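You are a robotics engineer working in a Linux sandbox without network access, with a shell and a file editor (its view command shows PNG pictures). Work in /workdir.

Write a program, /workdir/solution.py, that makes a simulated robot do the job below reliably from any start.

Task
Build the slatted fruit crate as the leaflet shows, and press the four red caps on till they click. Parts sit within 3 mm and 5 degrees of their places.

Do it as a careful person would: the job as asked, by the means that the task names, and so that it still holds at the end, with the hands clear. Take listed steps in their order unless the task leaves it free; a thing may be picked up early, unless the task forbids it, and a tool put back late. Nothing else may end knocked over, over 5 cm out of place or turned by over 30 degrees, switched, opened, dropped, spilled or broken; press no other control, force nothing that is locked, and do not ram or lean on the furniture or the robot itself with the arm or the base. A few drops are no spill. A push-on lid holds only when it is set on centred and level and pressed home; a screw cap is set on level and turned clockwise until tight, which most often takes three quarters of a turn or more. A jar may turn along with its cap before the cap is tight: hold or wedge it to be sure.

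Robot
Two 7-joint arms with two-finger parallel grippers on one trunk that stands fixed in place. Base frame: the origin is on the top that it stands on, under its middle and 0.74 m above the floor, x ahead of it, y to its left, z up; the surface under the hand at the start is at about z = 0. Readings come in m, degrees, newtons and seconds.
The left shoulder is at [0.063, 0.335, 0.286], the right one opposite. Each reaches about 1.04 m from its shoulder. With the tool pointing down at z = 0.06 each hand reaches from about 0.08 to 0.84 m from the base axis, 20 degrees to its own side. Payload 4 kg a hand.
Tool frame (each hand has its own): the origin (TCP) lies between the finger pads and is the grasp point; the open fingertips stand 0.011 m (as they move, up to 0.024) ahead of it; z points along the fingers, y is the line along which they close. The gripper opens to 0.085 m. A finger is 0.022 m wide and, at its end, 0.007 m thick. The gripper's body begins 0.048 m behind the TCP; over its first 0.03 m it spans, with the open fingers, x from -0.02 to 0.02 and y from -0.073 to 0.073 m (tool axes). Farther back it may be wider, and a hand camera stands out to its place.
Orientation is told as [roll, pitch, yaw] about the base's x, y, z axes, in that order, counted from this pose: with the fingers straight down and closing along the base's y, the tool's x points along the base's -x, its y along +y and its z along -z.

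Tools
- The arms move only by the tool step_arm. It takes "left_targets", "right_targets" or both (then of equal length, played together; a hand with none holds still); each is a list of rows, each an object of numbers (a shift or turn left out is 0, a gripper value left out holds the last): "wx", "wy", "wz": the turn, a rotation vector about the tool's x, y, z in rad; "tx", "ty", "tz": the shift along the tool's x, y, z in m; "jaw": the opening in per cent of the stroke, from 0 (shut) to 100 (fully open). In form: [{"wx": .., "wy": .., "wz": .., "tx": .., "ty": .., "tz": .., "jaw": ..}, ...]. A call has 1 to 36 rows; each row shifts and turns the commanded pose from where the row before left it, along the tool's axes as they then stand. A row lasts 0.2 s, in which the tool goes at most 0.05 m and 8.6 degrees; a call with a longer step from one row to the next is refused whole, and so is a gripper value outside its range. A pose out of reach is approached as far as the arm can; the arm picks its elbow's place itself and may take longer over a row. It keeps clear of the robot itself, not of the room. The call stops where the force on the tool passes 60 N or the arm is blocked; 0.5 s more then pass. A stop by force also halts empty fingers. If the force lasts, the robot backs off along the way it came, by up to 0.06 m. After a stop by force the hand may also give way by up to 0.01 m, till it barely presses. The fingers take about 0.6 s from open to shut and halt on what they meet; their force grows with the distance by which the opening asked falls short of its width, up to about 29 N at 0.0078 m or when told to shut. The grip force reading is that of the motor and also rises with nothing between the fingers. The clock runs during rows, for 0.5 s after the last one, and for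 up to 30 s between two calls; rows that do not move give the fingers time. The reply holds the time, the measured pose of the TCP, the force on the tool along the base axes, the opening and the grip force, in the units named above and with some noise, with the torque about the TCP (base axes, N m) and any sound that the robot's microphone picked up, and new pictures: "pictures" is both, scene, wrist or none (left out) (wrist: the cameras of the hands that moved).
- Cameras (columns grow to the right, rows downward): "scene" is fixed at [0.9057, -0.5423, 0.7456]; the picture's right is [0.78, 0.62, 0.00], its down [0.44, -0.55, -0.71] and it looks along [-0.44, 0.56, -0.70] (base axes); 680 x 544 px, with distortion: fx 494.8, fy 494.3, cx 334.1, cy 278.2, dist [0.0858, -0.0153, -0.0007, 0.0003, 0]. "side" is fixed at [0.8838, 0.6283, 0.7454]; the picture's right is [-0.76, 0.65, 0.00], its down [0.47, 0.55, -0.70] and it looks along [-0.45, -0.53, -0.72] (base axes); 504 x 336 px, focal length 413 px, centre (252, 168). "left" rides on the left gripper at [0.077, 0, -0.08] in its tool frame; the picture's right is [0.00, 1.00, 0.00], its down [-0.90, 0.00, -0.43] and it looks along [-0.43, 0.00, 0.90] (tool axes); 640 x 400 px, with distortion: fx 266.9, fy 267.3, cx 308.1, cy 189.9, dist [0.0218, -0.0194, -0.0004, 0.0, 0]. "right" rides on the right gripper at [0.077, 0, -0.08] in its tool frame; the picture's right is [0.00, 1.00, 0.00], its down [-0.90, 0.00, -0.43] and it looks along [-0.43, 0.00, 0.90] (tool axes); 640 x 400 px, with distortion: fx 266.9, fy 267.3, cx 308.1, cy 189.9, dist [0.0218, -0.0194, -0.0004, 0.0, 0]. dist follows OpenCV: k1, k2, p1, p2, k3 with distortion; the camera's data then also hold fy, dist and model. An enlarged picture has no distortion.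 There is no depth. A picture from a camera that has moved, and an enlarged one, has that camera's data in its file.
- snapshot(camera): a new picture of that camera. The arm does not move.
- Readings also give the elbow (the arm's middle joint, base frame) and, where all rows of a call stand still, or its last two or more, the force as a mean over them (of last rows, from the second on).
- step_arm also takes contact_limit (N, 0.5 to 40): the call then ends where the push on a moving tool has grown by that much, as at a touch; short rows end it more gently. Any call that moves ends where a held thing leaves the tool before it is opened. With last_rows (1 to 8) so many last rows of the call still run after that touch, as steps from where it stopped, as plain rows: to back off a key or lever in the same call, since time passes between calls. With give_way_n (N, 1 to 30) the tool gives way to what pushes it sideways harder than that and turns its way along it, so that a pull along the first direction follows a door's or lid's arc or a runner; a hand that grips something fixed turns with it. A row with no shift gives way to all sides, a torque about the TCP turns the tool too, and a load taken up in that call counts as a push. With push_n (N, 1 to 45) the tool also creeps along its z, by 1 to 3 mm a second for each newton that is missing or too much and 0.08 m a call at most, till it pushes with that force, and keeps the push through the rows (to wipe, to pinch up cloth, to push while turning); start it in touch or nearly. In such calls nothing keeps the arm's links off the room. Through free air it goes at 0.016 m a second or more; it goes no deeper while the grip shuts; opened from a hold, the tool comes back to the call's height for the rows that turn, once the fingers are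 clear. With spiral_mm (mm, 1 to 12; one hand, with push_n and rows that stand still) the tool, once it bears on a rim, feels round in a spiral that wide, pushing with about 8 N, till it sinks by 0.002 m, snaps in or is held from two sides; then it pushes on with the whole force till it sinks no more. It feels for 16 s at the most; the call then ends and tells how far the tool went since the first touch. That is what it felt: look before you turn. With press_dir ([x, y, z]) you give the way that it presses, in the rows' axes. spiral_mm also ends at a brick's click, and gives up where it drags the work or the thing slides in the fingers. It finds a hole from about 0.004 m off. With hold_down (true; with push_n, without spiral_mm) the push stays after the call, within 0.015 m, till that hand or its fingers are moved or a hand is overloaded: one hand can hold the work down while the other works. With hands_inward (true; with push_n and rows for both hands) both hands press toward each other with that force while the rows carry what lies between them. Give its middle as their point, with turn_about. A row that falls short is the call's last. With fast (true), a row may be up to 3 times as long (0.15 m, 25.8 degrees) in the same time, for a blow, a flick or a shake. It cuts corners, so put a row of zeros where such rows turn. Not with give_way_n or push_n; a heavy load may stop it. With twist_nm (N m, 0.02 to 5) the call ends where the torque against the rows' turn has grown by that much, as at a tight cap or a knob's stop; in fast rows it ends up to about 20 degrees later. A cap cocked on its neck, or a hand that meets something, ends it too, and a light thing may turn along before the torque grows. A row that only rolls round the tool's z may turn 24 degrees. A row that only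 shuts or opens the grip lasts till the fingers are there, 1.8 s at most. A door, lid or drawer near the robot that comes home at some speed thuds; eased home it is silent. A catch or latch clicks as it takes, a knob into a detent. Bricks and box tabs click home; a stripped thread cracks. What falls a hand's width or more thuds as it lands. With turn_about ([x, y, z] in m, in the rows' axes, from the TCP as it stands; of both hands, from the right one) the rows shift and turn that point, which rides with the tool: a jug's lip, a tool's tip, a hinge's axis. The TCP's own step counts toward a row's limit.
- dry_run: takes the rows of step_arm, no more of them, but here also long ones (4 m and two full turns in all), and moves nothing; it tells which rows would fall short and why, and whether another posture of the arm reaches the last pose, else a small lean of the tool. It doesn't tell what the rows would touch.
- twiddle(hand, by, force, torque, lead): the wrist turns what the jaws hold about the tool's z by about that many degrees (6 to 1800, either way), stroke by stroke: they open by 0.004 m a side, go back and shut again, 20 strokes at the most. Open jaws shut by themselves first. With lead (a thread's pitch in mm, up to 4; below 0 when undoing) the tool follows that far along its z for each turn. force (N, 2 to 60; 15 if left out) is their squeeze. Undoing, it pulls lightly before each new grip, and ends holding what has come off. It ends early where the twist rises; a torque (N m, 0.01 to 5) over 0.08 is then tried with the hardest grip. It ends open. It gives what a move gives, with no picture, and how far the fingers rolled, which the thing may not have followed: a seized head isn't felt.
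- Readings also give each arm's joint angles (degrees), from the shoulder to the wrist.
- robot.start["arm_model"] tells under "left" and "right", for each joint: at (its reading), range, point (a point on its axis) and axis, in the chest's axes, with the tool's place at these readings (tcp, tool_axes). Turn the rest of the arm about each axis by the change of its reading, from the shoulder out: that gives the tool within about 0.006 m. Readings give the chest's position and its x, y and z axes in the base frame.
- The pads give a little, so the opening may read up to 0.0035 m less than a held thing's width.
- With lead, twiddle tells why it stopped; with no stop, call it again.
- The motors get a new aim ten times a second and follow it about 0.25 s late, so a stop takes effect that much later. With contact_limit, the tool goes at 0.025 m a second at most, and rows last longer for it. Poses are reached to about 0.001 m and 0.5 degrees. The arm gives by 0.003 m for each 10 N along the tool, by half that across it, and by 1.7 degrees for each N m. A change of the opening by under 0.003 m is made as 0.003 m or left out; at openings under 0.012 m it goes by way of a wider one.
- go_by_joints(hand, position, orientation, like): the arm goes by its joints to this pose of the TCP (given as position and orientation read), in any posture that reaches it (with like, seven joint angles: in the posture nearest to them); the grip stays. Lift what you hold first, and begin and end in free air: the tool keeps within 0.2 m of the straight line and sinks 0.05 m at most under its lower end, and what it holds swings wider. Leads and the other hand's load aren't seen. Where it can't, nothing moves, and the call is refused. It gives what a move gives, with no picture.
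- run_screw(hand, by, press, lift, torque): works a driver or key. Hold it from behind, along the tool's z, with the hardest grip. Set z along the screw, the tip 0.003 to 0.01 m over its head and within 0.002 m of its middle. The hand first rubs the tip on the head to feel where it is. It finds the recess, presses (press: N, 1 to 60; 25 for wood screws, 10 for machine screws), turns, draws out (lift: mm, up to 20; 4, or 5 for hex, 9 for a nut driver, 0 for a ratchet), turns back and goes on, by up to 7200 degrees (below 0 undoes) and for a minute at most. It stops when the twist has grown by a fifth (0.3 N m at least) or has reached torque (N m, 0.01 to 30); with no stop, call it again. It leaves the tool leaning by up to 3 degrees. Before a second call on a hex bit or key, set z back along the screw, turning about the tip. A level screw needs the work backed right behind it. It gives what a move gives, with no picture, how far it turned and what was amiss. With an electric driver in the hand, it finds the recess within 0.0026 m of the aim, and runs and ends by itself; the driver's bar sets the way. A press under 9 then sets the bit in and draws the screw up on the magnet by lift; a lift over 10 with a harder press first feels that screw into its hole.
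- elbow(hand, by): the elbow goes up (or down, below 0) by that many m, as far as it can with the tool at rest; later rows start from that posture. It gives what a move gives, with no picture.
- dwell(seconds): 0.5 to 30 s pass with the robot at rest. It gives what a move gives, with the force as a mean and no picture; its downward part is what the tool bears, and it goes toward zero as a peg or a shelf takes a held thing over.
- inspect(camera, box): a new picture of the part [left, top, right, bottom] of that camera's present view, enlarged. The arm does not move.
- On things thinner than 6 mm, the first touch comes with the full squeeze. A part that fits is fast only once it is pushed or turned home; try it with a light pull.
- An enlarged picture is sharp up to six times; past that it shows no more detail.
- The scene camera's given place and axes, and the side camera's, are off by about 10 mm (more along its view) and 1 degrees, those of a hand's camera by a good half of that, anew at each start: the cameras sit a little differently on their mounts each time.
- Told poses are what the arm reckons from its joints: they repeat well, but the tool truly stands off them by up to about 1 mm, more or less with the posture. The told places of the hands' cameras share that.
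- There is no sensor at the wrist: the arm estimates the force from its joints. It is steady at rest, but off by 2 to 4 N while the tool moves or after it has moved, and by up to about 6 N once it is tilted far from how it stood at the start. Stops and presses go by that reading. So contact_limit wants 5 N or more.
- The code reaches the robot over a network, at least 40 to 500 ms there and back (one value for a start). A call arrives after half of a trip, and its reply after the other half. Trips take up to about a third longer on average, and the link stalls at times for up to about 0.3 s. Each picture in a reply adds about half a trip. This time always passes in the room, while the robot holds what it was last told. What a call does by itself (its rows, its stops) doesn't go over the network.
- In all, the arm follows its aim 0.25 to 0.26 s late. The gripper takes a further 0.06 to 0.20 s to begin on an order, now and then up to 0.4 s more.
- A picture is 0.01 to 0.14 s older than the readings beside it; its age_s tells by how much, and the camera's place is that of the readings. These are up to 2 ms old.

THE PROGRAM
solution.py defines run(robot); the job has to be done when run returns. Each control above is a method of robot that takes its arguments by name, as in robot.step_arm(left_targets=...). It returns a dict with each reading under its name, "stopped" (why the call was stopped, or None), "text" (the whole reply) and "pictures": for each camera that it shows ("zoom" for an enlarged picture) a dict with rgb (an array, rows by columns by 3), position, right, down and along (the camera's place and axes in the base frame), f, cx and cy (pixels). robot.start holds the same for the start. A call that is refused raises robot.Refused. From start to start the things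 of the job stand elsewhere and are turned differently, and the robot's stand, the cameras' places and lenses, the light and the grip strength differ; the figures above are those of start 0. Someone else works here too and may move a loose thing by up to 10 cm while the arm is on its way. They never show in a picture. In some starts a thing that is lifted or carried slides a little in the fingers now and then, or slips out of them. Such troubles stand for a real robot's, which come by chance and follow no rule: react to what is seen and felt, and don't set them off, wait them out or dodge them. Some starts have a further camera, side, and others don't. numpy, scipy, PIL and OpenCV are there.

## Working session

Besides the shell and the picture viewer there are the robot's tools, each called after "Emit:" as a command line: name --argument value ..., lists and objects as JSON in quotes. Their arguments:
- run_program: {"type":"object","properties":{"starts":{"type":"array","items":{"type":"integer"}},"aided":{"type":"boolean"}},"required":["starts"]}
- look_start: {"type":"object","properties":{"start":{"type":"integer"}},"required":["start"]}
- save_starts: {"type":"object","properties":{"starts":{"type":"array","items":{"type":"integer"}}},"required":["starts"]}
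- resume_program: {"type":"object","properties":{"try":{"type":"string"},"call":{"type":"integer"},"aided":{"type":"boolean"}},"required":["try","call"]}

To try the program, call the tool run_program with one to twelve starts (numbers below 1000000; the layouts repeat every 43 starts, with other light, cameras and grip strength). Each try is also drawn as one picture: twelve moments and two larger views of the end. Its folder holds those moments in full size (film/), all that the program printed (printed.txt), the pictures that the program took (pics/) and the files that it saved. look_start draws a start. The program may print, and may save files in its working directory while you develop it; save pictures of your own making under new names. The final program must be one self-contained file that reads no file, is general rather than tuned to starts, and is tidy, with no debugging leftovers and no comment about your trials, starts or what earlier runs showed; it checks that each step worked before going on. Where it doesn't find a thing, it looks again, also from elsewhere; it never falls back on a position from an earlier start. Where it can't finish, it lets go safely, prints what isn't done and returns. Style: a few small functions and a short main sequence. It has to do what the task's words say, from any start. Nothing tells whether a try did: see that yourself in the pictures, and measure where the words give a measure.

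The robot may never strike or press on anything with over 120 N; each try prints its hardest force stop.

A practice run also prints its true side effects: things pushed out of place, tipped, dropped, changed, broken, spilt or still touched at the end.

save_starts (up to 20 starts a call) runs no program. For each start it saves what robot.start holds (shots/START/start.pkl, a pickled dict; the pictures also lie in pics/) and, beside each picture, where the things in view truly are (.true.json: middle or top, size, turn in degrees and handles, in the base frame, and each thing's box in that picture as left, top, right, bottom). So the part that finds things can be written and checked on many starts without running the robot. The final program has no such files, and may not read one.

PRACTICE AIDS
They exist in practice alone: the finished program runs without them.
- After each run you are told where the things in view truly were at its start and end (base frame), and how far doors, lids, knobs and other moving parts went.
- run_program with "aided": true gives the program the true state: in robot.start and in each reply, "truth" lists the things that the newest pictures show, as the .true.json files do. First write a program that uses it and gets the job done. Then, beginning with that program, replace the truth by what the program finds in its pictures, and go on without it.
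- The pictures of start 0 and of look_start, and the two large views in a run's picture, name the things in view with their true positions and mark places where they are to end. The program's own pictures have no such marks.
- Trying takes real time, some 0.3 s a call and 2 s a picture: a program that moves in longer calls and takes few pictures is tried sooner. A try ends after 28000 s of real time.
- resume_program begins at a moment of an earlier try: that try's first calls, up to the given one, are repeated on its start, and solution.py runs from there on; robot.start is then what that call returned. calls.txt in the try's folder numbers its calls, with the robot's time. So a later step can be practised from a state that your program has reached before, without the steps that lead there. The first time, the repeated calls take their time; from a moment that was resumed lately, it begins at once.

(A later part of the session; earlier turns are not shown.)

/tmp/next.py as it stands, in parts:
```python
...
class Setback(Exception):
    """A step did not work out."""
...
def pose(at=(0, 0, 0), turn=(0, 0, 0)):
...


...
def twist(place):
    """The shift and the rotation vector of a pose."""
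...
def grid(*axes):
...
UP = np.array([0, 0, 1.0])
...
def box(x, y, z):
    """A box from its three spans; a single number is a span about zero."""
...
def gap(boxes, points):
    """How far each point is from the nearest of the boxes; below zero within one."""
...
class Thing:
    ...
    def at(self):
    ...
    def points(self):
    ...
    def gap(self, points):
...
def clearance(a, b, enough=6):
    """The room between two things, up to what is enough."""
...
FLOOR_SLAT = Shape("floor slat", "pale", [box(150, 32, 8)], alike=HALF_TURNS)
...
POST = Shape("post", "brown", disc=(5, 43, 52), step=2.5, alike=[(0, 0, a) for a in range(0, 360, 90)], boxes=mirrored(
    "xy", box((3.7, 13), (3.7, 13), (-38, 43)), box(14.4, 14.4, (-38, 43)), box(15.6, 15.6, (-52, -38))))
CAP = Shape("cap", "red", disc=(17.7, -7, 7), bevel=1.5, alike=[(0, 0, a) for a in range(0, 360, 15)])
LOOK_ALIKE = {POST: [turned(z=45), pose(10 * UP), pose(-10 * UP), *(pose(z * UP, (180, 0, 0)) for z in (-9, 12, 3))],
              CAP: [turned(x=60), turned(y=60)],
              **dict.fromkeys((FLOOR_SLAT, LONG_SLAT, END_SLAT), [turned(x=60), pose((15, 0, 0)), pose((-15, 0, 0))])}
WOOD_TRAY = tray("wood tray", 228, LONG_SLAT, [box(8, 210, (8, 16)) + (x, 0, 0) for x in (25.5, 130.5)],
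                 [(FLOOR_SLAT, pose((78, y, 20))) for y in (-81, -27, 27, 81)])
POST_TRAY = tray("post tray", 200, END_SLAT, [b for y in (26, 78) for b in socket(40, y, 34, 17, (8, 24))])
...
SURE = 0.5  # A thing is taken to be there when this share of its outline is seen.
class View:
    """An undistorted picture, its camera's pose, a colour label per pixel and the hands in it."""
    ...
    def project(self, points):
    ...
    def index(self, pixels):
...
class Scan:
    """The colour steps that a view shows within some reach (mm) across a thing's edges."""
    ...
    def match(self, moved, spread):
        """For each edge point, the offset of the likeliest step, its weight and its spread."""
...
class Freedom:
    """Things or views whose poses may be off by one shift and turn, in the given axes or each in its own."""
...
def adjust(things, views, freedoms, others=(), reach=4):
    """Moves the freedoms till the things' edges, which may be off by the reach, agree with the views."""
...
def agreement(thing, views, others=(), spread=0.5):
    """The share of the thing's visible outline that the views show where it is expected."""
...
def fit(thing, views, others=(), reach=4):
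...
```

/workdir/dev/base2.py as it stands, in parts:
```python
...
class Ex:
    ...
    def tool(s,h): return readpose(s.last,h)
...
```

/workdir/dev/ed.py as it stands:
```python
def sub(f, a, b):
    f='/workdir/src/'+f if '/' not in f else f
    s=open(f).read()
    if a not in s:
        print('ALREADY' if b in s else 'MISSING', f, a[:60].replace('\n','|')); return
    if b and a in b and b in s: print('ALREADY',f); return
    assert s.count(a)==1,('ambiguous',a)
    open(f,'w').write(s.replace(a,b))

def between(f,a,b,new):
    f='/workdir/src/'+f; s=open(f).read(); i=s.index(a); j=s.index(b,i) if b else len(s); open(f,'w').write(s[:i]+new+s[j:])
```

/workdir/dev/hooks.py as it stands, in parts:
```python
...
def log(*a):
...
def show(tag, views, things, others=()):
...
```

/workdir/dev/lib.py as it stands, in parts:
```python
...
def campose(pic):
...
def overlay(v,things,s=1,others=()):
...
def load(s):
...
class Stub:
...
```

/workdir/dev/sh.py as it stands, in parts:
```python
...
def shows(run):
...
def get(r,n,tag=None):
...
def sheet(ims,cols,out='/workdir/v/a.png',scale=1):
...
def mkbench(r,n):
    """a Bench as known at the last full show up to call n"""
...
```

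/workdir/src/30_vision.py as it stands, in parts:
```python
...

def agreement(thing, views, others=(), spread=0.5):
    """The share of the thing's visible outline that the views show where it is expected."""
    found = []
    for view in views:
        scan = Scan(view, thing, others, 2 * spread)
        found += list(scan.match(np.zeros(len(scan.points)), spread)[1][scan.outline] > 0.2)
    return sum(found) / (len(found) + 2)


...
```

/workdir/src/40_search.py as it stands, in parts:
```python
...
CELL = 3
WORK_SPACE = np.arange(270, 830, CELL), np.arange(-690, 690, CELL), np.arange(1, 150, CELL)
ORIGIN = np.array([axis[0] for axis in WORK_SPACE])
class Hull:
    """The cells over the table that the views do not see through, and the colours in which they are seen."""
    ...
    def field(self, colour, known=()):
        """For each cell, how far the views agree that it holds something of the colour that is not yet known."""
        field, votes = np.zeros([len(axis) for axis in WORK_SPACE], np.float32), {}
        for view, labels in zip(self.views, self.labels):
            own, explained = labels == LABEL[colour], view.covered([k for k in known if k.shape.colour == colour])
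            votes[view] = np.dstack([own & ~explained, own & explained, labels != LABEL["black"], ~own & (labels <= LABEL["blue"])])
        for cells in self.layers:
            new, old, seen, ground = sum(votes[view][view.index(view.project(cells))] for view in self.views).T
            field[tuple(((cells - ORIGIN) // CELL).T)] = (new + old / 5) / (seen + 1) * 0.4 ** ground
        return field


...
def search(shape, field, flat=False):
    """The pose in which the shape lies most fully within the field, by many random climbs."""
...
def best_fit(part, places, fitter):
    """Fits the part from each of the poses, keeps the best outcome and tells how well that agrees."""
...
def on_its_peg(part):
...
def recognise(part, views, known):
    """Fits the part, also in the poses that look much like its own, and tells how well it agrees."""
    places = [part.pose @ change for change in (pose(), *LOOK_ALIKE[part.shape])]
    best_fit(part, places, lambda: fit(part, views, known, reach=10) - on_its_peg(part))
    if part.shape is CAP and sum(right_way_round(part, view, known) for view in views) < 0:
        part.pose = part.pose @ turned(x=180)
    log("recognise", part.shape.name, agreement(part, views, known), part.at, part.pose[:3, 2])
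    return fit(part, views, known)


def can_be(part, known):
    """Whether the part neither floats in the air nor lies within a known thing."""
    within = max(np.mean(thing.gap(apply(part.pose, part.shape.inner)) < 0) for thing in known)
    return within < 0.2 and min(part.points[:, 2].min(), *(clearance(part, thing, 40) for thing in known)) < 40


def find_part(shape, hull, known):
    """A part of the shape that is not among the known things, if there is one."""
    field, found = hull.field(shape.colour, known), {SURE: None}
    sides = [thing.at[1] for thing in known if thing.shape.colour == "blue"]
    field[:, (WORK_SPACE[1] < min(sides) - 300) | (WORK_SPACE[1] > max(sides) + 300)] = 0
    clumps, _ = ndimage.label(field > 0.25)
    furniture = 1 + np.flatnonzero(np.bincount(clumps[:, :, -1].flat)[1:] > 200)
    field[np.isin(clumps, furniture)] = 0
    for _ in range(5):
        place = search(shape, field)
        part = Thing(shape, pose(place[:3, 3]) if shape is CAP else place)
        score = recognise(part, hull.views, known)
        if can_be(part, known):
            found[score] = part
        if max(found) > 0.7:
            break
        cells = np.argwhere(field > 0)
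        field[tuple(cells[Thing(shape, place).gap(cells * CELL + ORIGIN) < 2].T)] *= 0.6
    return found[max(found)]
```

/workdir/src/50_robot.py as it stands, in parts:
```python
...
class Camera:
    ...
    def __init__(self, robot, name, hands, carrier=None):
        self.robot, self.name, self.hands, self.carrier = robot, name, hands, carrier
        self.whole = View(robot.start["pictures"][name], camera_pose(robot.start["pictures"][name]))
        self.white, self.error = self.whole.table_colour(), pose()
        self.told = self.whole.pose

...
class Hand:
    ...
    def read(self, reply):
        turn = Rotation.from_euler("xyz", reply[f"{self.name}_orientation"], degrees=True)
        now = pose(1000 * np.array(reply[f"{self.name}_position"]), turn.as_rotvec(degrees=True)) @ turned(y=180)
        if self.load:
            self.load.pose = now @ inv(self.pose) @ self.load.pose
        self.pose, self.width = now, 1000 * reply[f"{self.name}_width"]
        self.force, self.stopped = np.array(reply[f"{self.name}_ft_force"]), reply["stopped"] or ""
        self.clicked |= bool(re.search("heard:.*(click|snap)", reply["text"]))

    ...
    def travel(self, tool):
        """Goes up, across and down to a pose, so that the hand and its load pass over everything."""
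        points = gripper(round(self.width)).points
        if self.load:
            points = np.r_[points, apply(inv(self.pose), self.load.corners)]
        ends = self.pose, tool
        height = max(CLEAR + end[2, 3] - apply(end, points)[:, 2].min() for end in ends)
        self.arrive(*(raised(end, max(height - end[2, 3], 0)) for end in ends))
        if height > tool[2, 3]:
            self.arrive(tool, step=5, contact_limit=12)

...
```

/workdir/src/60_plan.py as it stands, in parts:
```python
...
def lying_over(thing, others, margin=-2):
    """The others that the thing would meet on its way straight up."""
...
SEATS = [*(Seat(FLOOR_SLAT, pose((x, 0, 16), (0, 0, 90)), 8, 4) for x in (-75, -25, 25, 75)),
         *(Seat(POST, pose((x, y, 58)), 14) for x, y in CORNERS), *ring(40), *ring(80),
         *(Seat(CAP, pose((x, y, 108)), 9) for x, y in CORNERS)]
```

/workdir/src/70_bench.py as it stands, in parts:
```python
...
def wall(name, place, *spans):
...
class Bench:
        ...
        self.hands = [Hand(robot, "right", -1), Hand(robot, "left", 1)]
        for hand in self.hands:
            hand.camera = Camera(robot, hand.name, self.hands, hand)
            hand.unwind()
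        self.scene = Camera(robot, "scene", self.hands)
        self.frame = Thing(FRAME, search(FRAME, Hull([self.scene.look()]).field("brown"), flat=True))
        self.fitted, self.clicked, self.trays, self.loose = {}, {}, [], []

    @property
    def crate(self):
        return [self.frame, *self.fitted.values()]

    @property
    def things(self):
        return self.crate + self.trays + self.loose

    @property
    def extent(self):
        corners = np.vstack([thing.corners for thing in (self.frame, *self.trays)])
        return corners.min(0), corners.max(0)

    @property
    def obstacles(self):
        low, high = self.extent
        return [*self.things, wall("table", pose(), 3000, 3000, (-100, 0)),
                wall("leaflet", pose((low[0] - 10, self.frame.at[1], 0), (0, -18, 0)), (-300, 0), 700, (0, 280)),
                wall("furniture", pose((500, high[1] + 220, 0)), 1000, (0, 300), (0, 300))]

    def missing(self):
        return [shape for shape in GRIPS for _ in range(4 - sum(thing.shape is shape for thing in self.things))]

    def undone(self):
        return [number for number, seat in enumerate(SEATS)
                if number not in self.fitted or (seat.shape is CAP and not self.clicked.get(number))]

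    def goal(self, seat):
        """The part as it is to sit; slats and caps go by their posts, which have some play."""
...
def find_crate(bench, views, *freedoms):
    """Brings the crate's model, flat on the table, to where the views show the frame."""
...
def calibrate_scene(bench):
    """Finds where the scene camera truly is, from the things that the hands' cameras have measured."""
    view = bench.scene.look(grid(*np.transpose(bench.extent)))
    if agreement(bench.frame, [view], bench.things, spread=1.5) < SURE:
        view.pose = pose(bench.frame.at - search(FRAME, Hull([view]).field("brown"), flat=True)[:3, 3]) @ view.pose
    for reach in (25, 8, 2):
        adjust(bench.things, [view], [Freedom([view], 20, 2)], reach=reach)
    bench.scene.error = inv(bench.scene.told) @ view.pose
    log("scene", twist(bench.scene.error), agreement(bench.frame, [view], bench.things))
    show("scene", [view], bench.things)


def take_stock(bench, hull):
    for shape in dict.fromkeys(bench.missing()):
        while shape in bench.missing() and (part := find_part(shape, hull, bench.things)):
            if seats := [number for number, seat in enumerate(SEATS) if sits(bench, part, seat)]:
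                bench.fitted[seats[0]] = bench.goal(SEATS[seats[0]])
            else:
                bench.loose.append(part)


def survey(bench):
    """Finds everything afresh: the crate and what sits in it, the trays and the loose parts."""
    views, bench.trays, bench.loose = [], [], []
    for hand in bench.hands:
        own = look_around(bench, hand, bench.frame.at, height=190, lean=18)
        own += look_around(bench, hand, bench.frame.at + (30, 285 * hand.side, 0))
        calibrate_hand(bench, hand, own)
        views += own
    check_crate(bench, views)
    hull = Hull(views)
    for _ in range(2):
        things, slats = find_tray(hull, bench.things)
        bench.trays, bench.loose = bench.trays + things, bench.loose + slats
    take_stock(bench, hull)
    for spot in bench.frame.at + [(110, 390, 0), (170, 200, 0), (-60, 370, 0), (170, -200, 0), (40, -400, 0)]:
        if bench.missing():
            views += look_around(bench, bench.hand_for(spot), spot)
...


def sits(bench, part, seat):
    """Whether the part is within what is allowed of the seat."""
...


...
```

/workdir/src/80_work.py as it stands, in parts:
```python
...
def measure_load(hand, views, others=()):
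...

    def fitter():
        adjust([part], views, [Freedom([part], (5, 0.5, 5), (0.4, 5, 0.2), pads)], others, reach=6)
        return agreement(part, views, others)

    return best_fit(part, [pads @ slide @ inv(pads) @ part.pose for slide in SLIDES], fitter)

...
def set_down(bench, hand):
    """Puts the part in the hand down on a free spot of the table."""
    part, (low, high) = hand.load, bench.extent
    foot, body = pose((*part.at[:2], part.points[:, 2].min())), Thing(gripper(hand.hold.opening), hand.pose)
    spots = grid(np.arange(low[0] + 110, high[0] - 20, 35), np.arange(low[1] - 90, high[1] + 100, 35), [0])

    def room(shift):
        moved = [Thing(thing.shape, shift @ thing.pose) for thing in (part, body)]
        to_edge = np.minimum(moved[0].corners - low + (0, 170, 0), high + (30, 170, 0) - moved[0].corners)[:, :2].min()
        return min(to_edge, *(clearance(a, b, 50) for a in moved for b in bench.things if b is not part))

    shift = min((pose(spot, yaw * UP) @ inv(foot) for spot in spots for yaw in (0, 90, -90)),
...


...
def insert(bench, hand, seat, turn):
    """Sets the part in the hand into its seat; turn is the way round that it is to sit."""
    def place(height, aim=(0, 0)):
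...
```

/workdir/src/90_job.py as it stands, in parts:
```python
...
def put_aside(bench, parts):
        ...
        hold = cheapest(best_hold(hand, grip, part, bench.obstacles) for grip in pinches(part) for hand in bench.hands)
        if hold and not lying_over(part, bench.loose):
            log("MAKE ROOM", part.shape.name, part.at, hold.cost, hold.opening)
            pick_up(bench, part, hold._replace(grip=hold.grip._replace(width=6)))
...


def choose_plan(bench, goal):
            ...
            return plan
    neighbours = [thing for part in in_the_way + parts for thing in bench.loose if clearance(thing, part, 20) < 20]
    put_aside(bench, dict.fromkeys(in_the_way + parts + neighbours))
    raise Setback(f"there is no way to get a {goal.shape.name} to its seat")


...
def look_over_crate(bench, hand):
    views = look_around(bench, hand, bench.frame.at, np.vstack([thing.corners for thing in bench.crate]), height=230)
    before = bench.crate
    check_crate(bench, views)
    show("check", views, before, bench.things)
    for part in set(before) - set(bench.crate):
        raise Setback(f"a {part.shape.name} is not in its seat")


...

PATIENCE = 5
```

```bash
cd /workdir; export OMP_NUM_THREADS=1; python3 - <<'EOF'
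import sys; sys.path.insert(0,'dev')
from ed import sub
sub('src/40_search.py', '''def find_part(shape, hull, known):
    """A part of the shape that is not among the known things, if there is one."""
    field, found = hull.field(shape.colour, known), {SURE: None}
    sides = [thing.at[1] for thing in known if thing.shape.colour == "blue"]
    field[:, (WORK_SPACE[1] < min(sides) - 300) | (WORK_SPACE[1] > max(sides) + 300)] = 0
''', '''def damp(field, where, by):
    cells = np.argwhere(field > 0)
    field[tuple(cells[where(cells * CELL + ORIGIN)].T)] *= by


def find_part(shape, hull, known, table):
    """A part of the shape that is on the table and not among the known things, if there is one."""
    field, found = hull.field(shape.colour, known), {SURE: None}
    damp(field, lambda cells: gap([table], cells) > 20, 0)
''')
sub('src/40_search.py', """        place = search(shape, field)
        part = Thing(shape, pose(place[:3, 3]) if shape is CAP else place)
""", """        rough = Thing(shape, search(shape, field))
        part = Thing(shape, pose(rough.at) if shape is CAP else rough.pose)
""")
sub('src/40_search.py', "        if can_be(part, known):\n", "        if can_be(part, known) and gap([table], part.at) < 5:\n")
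sub('src/40_search.py', """        cells = np.argwhere(field > 0)
        field[tuple(cells[Thing(shape, place).gap(cells * CELL + ORIGIN) < 2].T)] *= 0.6
""", """        damp(field, lambda cells: rough.gap(cells) < 2, 0.6)
""")
sub('src/70_bench.py', '''    @property
    def extent(self):
        corners = np.vstack([thing.corners for thing in (self.frame, *self.trays)])
        return corners.min(0), corners.max(0)

    @property
    def obstacles(self):
        low, high = self.extent
        return [*self.things, wall("table", pose(), 3000, 3000, (-100, 0)),
                wall("leaflet", pose((low[0] - 10, self.frame.at[1], 0), (0, -18, 0)), (-300, 0), 700, (0, 280)),
                wall("furniture", pose((500, high[1] + 220, 0)), 1000, (0, 300), (0, 300))]
''', '''    @property
    def extent(self):
        corners = np.vstack([thing.corners for thing in (self.frame, *self.trays)])
        return np.array([corners.min(0), corners.max(0)])

    @property
    def table(self):
        """The space over the table, in front of the leaflet."""
        return self.extent + box((0, 45), 360, (0, 130))

    @property
    def walls(self):
        low, high = self.table
        return [wall("leaflet", pose((low[0] - 10, self.frame.at[1], 0), (0, -18, 0)), (-300, 0), 700, (0, 280)),
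                wall("furniture", pose((500, high[1] + 40, 0)), 1000, (0, 300), (0, 300))]

    @property
    def obstacles(self):
        return [*self.things, *self.walls, wall("table", pose(), 3000, 3000, (-100, 0))]
''')
sub('src/70_bench.py', '''    @property
    def things(self):''', '''    @property
    def parts(self):
        return [*self.fitted.values(), *self.loose]

    @property
    def things(self):''')
sub('src/70_bench.py', "grid(*np.transpose(bench.extent))", "grid(*bench.extent.T)")
sub('src/70_bench.py', "find_part(shape, hull, bench.things))", "find_part(shape, hull, bench.things, bench.table))")
sub('src/70_bench.py', """    check_crate(bench, views)
    hull = Hull(views)
""", """    hull = Hull(views)
""")
sub('src/70_bench.py', """    take_stock(bench, hull)
    for spot""", """    take_stock(bench, hull)
    if check_crate(bench, views):
        take_stock(bench, hull)
    for spot""")
s=open('src/70_bench.py').read(); a=s.index('def sits(')
open('src/70_bench.py','w').write(s[:a]+'''def sits(bench, part, seat, leeway=1):
    """Whether the part is within 3 mm and 5 degrees of the seat."""
    allowed = np.array([3, 3, 3, 5, 5, np.inf if part.shape is CAP else 5]) * leeway
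    offs = [twist(inv(bench.frame.pose @ seat.pose) @ part.pose @ turn) / allowed for turn in part.shape.alike]
    return part.shape is seat.shape and any(max(norm(off[:3]), norm(off[3:])) < 1 for off in offs)


def check_crate(bench, views):
    """Measures the crate and returns the parts that are not in their seats, which no longer count as fitted.

    Earlier parts have passed before and are partly hidden by now, so their measures get more leeway.
    """
    find_crate(bench, views)
    amiss = []
    for number, part in list(bench.fitted.items()):
        adjust([part], views, [Freedom([part], 1, 1)], bench.things)
        log("check", number, agreement(part, views, bench.things), twist(inv(bench.frame.pose @ SEATS[number].pose) @ part.pose))
        leeway = 1 if number == max(bench.fitted) else 2
        if agreement(part, views, bench.things) < 0.25 or not sits(bench, part, SEATS[number], leeway):
            amiss.append(bench.fitted.pop(number))
        elif part.shape is not POST:
            part.pose = bench.goal(SEATS[number]).pose
    return amiss


''')
sub('src/90_job.py', """    before = bench.crate
    check_crate(bench, views)
    show("check", views, before, bench.things)
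    for part in set(before) - set(bench.crate):
        raise Setback(f"a {part.shape.name} is not in its seat")
""", """    amiss = check_crate(bench, views)
    show("check", views, bench.crate + amiss, bench.things)
    if amiss:
        raise Setback(f"a {amiss[0].shape.name} is not in its seat")
""")
sub('src/90_job.py', "if hold and not lying_over(part, bench.loose):", "if hold and not lying_over(part, bench.parts):")
sub('src/90_job.py', "and not lying_over(part, bench.loose):\n            return plan", "and not lying_over(part, bench.parts):\n            return plan")
sub('src/90_job.py', """    neighbours = [thing for part in in_the_way + parts for thing in bench.loose if clearance(thing, part, 20) < 20]
""", """    neighbours = [thing for room in (3, 20) for part in in_the_way + parts for thing in bench.loose
                  if clearance(thing, part, room) < room]
""")
sub('src/90_job.py', "PATIENCE = 5", "PATIENCE = 8")
sub('src/80_work.py', """    part, (low, high) = hand.load, bench.extent
""", """    part, (low, high) = hand.load, bench.table
    others = [thing for thing in bench.things + bench.walls if thing is not part]
""")
sub('src/80_work.py', "np.arange(low[0] + 110, high[0] - 20, 35), np.arange(low[1] - 90, high[1] + 100, 35)", "np.arange(low[0] + 110, high[0] - 65, 35), np.arange(low[1] + 90, high[1] - 80, 35)")
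sub('src/80_work.py', """        to_edge = np.minimum(moved[0].corners - low + (0, 170, 0), high + (30, 170, 0) - moved[0].corners)[:, :2].min()
        return min(to_edge, *(clearance(a, b, 50) for a in moved for b in bench.things if b is not part))
""", """        to_edge = np.minimum(moved[0].corners - low, high - moved[0].corners)[:, :2].min()
        return min(to_edge - 15, *(clearance(a, b, 50) for a in moved for b in others))
""")
sub('src/50_robot.py', """        self.force, self.stopped = np.array(reply[f"{self.name}_ft_force"]), reply["stopped"] or ""
""", """        self.force, self.elbow = np.array(reply[f"{self.name}_ft_force"]), reply[f"{self.name}_elbow"]
        self.stopped = reply["stopped"] or ""
""")
sub('src/50_robot.py', """        if height > tool[2, 3]:
""", """        if self.side * self.elbow[1] > self.elbow[2]:  # It has swung out low, toward the furniture.
            self.read(self.robot.elbow(hand=self.name, by=0.1))
            log("ELBOW", self.elbow)
        if height > tool[2, 3]:
""")
EOF
./mk; cat > dev/t10.py <<'EOF'
exec(open('/workdir/dev/sh.py').read())
for r,n in (('023_start16',71),('023_start16',221),('023_start19',75)):
    V,T,O=get(r,n,'survey'); b=mkbench(r,n); last=[t for t in b.loose if t.shape is FLOOR_SLAT][-1]; b.loose.remove(last); print(last.at)
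    p=find_part(FLOOR_SLAT,Hull(V[:12]),b.things,b.table); print('->',p and p.at)
V,T,O=get('023_start19',182,'close'); p=T[0]; P=p.pose; print(twist(P),agreement(p,V,O))
for ch in [pose(z*UP,(a,b,0)) for z in (-8,0,8) for a,b in ((0,0),(15,0),(-15,0),(0,4),(0,-4))]:
    p.pose=P@ch; print(twist(ch)[2:5],round(fit(p,V,O,10),2),twist(inv(P)@p.pose))
EOF
V=1 python3 dev/t10.py
```

```text
[768.14 405.19  74.47]
recognise floor slat 0.65 [764.52 386.06  95.91] [-0.99  0.13 -0.01]
recognise floor slat 0.76 [758.72 422.09  65.64] [-0.87  0.36  0.33]
-> [758.59 422.12  65.59]
[767.17 423.1   65.59]
recognise floor slat 0.79 [763.7  394.62  90.52] [-0.91 -0.16 -0.37]
recognise floor slat 0.72 [764.17 389.25  88.17] [ 0.99 -0.15 -0.03]
recognise floor slat 0.48 [759.83 403.9   68.94] [-0.74 -0.28 -0.61]
recognise floor slat 0.74 [763.   425.12  63.32] [-0.44  0.61  0.66]
-> [762.98 425.38  63.34]
[ 626.74 -194.42    8.05]
recognise floor slat 0.87 [ 626.73 -194.43    8.04] [-0.   -0.27 -0.96]
-> [ 626.74 -194.42    8.05]
[ 627.23 -193.21   11.12   -1.33 -173.03   48.62] 0.7947368421052632
[-8.  0.  0.] 0.76 [  0.13   0.55   3.22 -14.98   0.03  -0.03]
[-8. 15.  0.] 0.8 [ 0.   -0.   -0.    0.01  0.   -0.  ]
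[ -8. -15.   0.] 0.76 [  0.13   0.55   3.22 -14.99   0.03  -0.03]
[-8.  0.  4.] 0.76 [  0.13   0.55   3.21 -14.98   0.03  -0.03]
[-8.  0. -4.] 0.76 [  0.13   0.55   3.22 -14.98   0.03  -0.04]
[0. 0. 0.] 0.76 [  0.13   0.55   3.22 -14.99   0.03  -0.03]
[ 0. 15.  0.] 0.76 [  0.13   0.55   3.22 -14.97   0.03  -0.03]
[  0. -15.   0.] 0.76 [  0.13   0.55   3.22 -14.99   0.03  -0.03]
[0. 0. 4.] 0.76 [  0.13   0.55   3.22 -14.98   0.03  -0.03]
[ 0.  0. -4.] 0.76 [  0.13   0.55   3.22 -14.99   0.03  -0.03]
[8. 0. 0.] 0.76 [  0.13   0.55   3.22 -14.98   0.03  -0.03]
[ 8. 15.  0.] 0.76 [  0.13   0.55   3.22 -14.97   0.03  -0.03]
[  8. -15.   0.] 0.76 [  0.13   0.55   3.22 -14.99   0.03  -0.03]
[8. 0. 4.] 0.76 [  0.13   0.55   3.22 -14.98   0.03  -0.03]
[ 8.  0. -4.] 0.76 [  0.12   0.55   3.22 -14.98   0.03  -0.03]
```

```bash
cd /workdir; export OMP_NUM_THREADS=1; cat > dev/t10.py <<'EOF'
exec(open('/workdir/dev/sh.py').read())
def counts(p,V,O):
    out=[]
    for v in V:
        s=Scan(v,p,O,1); w=s.match(np.zeros(len(s.points)),.5)[1]>.2
        if len(w): out.append('%d/%d,%d/%d'%(w[s.outline].sum(),s.outline.sum(),w[~s.outline].sum(),(~s.outline).sum()))
    return out
r,n='023_start16',71
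V,T,O=get(r,n,'survey'); b=mkbench(r,n); last=[t for t in b.loose if t.shape is FLOOR_SLAT][-1]; b.loose.remove(last); print(counts(last,V,b.things))
f=Hull(V[:12]).field('pale',b.things)
ims=[overlay(v,[last]) for v in V if len(Scan(v,last,[],1).points)][:2]
ims.append(cv2.resize(cv2.applyColorMap((f.max(2)[::-1,::-1]*255).astype(np.uint8),cv2.COLORMAP_JET),(640,260)))
V,T,O=get('023_start19',182,'close'); p=T[0]; print(counts(p,V,O)); fit(p,V,O,10); print(counts(p,V,O)); ims.append(overlay(V[2],[p],1,O))
sheet(ims,2,scale=.8)
EOF
python3 dev/t10.py
```

```text
['59/72,1/2']
['69/122,11/11', '116/128,8/64', '117/128,0/50']
['77/122,63/64', '84/128,62/64', '128/128,50/50']
```

View /workdir/v/a.png

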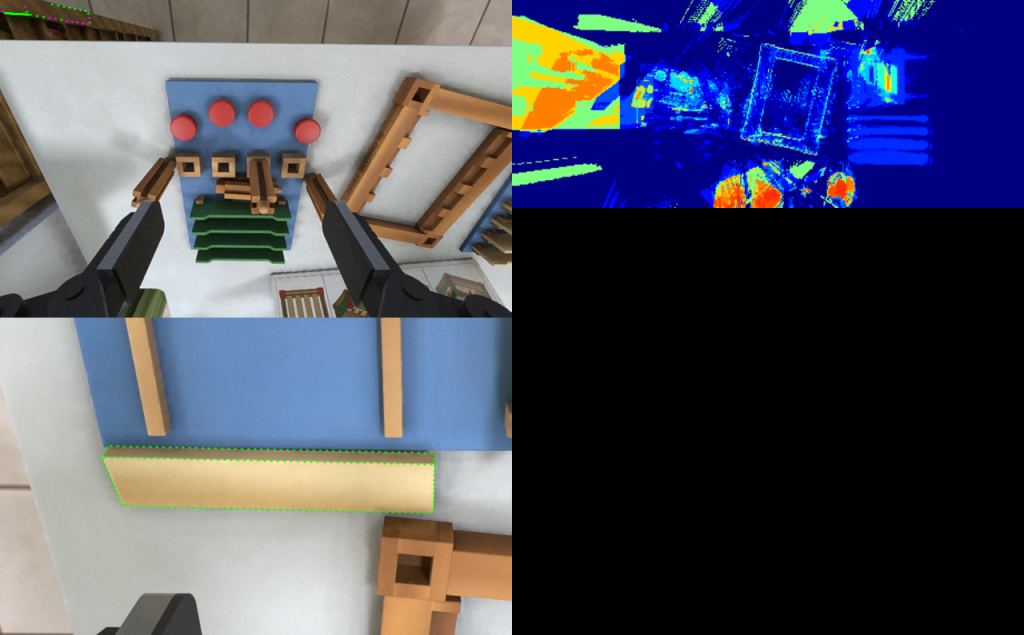

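```bash
cd /workdir; export OMP_NUM_THREADS=1; python3 - <<'EOF'
import sys; sys.path.insert(0,'dev')
from ed import sub
sub('src/40_search.py', """            field[tuple(((cells - ORIGIN) // CELL).T)] = (new + old / 5) / (seen + 1) * 0.4 ** ground
""", """            share = (new + old / 5) / (seen + 1) * (new + old >= min(2, len(self.views)))
            field[tuple(((cells - ORIGIN) // CELL).T)] = share * 0.4 ** ground
""")
sub('src/40_search.py', """def can_be(part, known):
    \"\"\"Whether the part neither floats in the air nor lies within a known thing.\"\"\"
""", """def can_be(part, views, known):
    \"\"\"Whether the part is seen from two sides, and neither floats in the air nor lies within a known thing.\"\"\"
""")
sub('src/40_search.py', """    return within < 0.2 and min(part.points[:, 2].min(), *(clearance(part, thing, 40) for thing in known)) < 40
""", """    aloft = min(part.points[:, 2].min(), *(clearance(part, thing, 40) for thing in known))
    return within < 0.2 and aloft < 40 and sum(view.shows(part.points).mean() for view in views) > 1.8
""")
sub('src/40_search.py', "can_be(part, known) and", "can_be(part, hull.views, known) and")
sub('src/40_search.py', "rough.gap(cells) < 2, 0.6", "rough.gap(cells) < 2 + 2 * tries, 0.6")
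sub('src/40_search.py', "    for _ in range(5):\n        rough", "    for tries in range(7):\n        rough")
sub('src/30_vision.py', """def agreement(thing, views, others=(), spread=0.5):
    \"\"\"The share of the thing's visible outline that the views show where it is expected.\"\"\"
""", """def agreement(thing, views, others=(), spread=0.5, inner=False):
    \"\"\"The share of the thing's visible outline, and inner edges if asked, that the views show where expected.\"\"\"
""")
sub('src/30_vision.py', "[1][scan.outline] > 0.2", "[1][scan.outline | inner] > 0.2")
sub('src/40_search.py', """    places = [part.pose @ change for change in (pose(), *LOOK_ALIKE[part.shape])]
    best_fit(part, places, lambda: fit(part, views, known, reach=10) - on_its_peg(part))
""", """    def fitter():
        return fit(part, views, known, reach=10) + agreement(part, views, known, inner=True) - on_its_peg(part)

    best_fit(part, [part.pose @ change for change in (pose(), *LOOK_ALIKE[part.shape])], fitter)
""")
EOF
./mk; cat > dev/t15.py <<'EOF'
"""re-run the search for the parts that are not in slots, on saved surveys"""
exec(open('/workdir/dev/sh.py').read())
k0,m=int(sys.argv[1]),2
jobs=[]
for run in sorted(glob.glob('/workdir/runs/023_start*')+glob.glob('/workdir/runs/018_start*')):
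    if not os.path.getsize(run+'/shows.pkl'): continue
    S=[s['n'] for s in shows(run) if s['tag']=='survey']
    drops=[int(l.split()[0][1:]) for l in open(run+'/log.txt') if 'SETBACK' in l and 'slipped' in l]
    jobs+=[(os.path.basename(run),n) for n in sorted({S[0],*(min([n for n in S if n>d] or [S[0]]) for d in drops)})]
for r,n in jobs[k0::m]:
    V,T,O=get(r,n,'survey'); b=mkbench(r,n)
    slots=[b.trays[i].pose@p for i in (0,2) for tr in (WOOD_TRAY,POST_TRAY) if tr.board is b.trays[i].shape for _,p in tr.slots]
    old=[t for t in b.loose if min(norm(t.at-p[:3,3]) for p in slots)>4]; b.loose=[t for t in b.loose if t not in old]; keep=list(b.loose)
    t0=time.time(); take_stock(b,Hull(V[:12])); new=[t for t in b.loose if t not in keep]
    diff=lambda A,B:[(a.shape.name,a.at.round().tolist()) for a in A if not any(a.shape is c.shape and norm(a.at-c.at)<3 for c in B)]
    print(r,n,len(V),round(time.time()-t0),'LOST' if diff(old,new) else '',*diff(old,new),'NEW' if diff(new,old) else '',*diff(new,old),flush=True)
EOF
(python3 dev/t15.py 0 > /tmp/r0.txt 2>&1 & python3 dev/t15.py 1 > /tmp/r1.txt 2>&1; wait); cat /tmp/r?.txt | wc -l; cat /tmp/r?.txt | awk '$3>12 || NF>4' | sort
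```

```text
Still running in the background as job /tmp/bash_jobs.1000/324f07ab8b66 (pid 7611).
```

```bash
cd /workdir; for i in $(seq 55); do [ -f /tmp/bash_jobs.1000/324f07ab8b66/rc ] && break; sleep 10; done; cat /tmp/r?.txt | wc -l; cat /tmp/r?.txt | awk '$3>12 || NF>4' | sort
```

```text
54
018_start0 29 12 30 LOST ('cap', [321.0, 364.0, 11.0]) 
018_start11 35 15 27  
018_start12 29 12 37 LOST ('post', [369.0, 371.0, 52.0]) ('post', [522.0, 443.0, 68.0]) NEW ('post', [522.0, 442.0, 52.0])
018_start5 35 15 20  
018_start6 35 15 24  
018_start7 29 12 41 LOST ('post', [535.0, 154.0, 61.0]) ('post', [497.0, 162.0, 60.0]) 
023_start15 29 12 45 LOST ('long slat', [354.0, -275.0, 24.0]) NEW ('long slat', [354.0, -232.0, 23.0])
023_start16 71 12 42 LOST ('floor slat', [768.0, 405.0, 74.0]) NEW ('floor slat', [628.0, -307.0, 29.0])
023_start17 78 15 25  
023_start20 174 12 48 LOST ('post', [586.0, 208.0, 62.0]) 
023_start20 29 12 30 LOST ('post', [537.0, 242.0, 52.0]) ('post', [586.0, 208.0, 62.0]) 
023_start21 379 27 23  
023_start22 29 12 34 LOST ('post', [660.0, 527.0, 13.0]) NEW ('post', [658.0, 527.0, 15.0])
023_start22 292 12 30 LOST ('post', [485.0, 345.0, 33.0]) ('post', [660.0, 527.0, 13.0]) NEW ('post', [485.0, 344.0, 28.0]) ('post', [657.0, 527.0, 16.0])
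```

```bash
cd /workdir; export OMP_NUM_THREADS=1; python3 - <<'EOF'
import json,glob,numpy as np
names=set()
for n in range(30):
    T=[]
    for f in glob.glob(f'shots/{n}/pics/*.true.json'):
        t=json.load(open(f)); T+=t if isinstance(t,list) else t.get('things')
    names|={x['name'] for x in T}
    l=np.array([x['centre'] for x in T if 'long' in x['name']]); g=np.array([x['centre'] for x in T if 'green' in x['name']])
    mid=(np.median(l[:,1])+np.median(g[:,1]))/2; lowx=np.median(np.r_[l[:,0],g[:,0]])-.0725
    L=[x for x in T if 'leaflet' in x['name']][:1]
    P=np.array([x['centre'] for x in T if 'post' in x['name'] and 'tray' not in x['name'] or 'cap' in x['name']])
    print(n,[(round(1000*(x['centre'][0]-lowx)),round(1000*(x['centre'][1]-mid)),x['yaw']) for x in L],'parts x',round(1000*(P[:,0].min()-lowx)),round(1000*(P[:,0].max()-lowx)),'y',round(1000*(P[:,1].max()-mid)),end=' | ')
print(names,L)
EOF
sed -i 's/^for r,n in jobs\[k0::m\]:/for r,n in [(a.split(":")[0],int(a.split(":")[1])) for a in sys.argv[2:]] or jobs[k0::m]:/' dev/t15.py
(V=1 python3 dev/t15.py 0 018_start7:29 > /tmp/r0.txt & V=1 python3 dev/t15.py 0 023_start20:29 > /tmp/r1.txt; wait); grep -h post /tmp/r?.txt
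```

```text
0 [] parts x 153 278 y 406 | 1 [] parts x 153 221 y 392 | 2 [] parts x 149 297 y 356 | 3 [] parts x 126 272 y 408 | 4 [] parts x 145 250 y 405 | 5 [] parts x 133 182 y 392 | 6 [] parts x 132 225 y 318 | 7 [] parts x 145 296 y 358 | 8 [] parts x 121 182 y 356 | 9 [] parts x -27 184 y 352 | 10 [] parts x 142 273 y 406 | 11 [] parts x 150 280 y 410 | 12 [] parts x -32 274 y 390 | 13 [] parts x 128 319 y 454 | 14 [] parts x 140 280 y 437 | 15 [] parts x 101 303 y 404 | 16 [] parts x 144 182 y 391 | 17 [] parts x 103 182 y 374 | 18 [] parts x 121 233 y 458 | 19 [] parts x 139 278 y 408 | 20 [] parts x 134 182 y 389 | 21 [] parts x 183 266 y 416 | 22 [] parts x 146 266 y 480 | 23 [] parts x 126 310 y 306 | 24 [] parts x 122 218 y 468 | 25 [] parts x 97 178 y 402 | 26 [] parts x 150 282 y 410 | 27 [] parts x -29 210 y 462 | 28 [] parts x 182 279 y 391 | 29 [] parts x 130 336 y 448 | {'floor slat', 'post cap', 'corner post', 'green end slat', 'crate bottom frame', 'long side slat'} []
recognise post 0.36 [515.7  157.37  60.45] [-0.56  0.08  0.83]
recognise post 0.34 [521.06 158.61  52.35] [-0.58  0.09 -0.81]
recognise post 0.75 [504.02 259.4   59.55] [-0.01 -0.    1.  ]
recognise post 0.35 [515.41 158.27  50.49] [-0.51  0.01  0.86]
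recognise post 0.37 [521.86 154.06  55.03] [ 0.54 -0.13  0.83]
recognise post 0.89 [648.45 260.19  59.94] [-0.01 -0.01  1.  ]
recognise post 0.35 [512.44 159.76  66.02] [-0.54  0.13  0.83]
recognise post 0.36 [521.12 157.72  52.32] [-0.57  0.03 -0.82]
recognise post 0.33 [513.48 147.05  61.66] [-0.35 -0.12  0.93]
recognise post 0.29 [512.07 187.02  29.95] [-0.45 -0.83  0.32]
recognise post 0.33 [519.04 159.6   75.3 ] [-0.74  0.08  0.67]
recognise post 0.48 [534.38 151.02  59.18] [-0.09 -0.06  0.99]
recognise post 0.28 [513.72 187.54  38.01] [-0.63 -0.5   0.6 ]
018_start7 29 12 40 LOST ('post', [535.0, 154.0, 61.0]) ('post', [497.0, 162.0, 60.0]) 
recognise post 0.71 [545.07  85.81  21.39] [ 0.04  1.   -0.01]
recognise post 0.82 [585.39 156.55  62.04] [-0. -0.  1.]
recognise post 0.41 [545.09 233.38  77.22] [-0.38  0.3  -0.87]
recognise post 0.44 [584.17 210.57  59.39] [ 0.04 -0.11  0.99]
recognise post 0.46 [538.82 241.56  54.41] [ 0.07 -0.03  1.  ]
recognise post 0.48 [583.13 210.83  63.48] [-0.01  0.    1.  ]
recognise post 0.45 [537.94 245.2   46.59] [-0.04  0.03  1.  ]
recognise post 0.31 [535.74 197.12 111.89] [-0.67 -0.71 -0.22]
recognise post 0.26 [551.4  403.25  91.73] [-0.91  0.19  0.37]
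023_start20 29 12 28 LOST ('post', [537.0, 242.0, 52.0]) ('post', [586.0, 208.0, 62.0]) 
```

```bash
cd /workdir; export OMP_NUM_THREADS=1; cat > dev/t10.py <<'EOF'
exec(open('/workdir/dev/sh.py').read())
ims=[]
for n in range(30):
    T=[]
    for f in glob.glob(f'shots/{n}/pics/*.true.json'):
        t=json.load(open(f)); T+=t if isinstance(t,list) else t.get('things')
    l=1000*np.array([x['centre'] for x in T if 'long' in x['name']]); g=1000*np.array([x['centre'] for x in T if 'green' in x['name']])
    mid=(np.median(l[:,1])+np.median(g[:,1]))/2; lowx=np.median(np.r_[l[:,0],g[:,0]])-72.5
    p=Stub(n).start['pictures']['scene']; v=View(p,campose(p))
    G=grid(lowx+np.arange(60,-160,-3.),mid+np.arange(540,-540,-3.),[0]); px=v.project(G).reshape(74,360,2).astype(np.float32)
    im=cv2.remap(p['rgb'][...,::-1].copy(),px,None,cv2.INTER_LINEAR)
    for y in (-300,0,300): cv2.line(im,(180-y//3,0),(180-y//3,74),(255,0,255),1)
    cv2.line(im,(0,23),(360,23),(255,0,255),1); cv2.putText(im,str(n),(2,14),0,.5,(0,255,255),2); ims.append(np.pad(im,((2,2),(2,2),(0,0))))
sheet(ims,4)
EOF
python3 dev/t10.py
```

```text
(no output)
```

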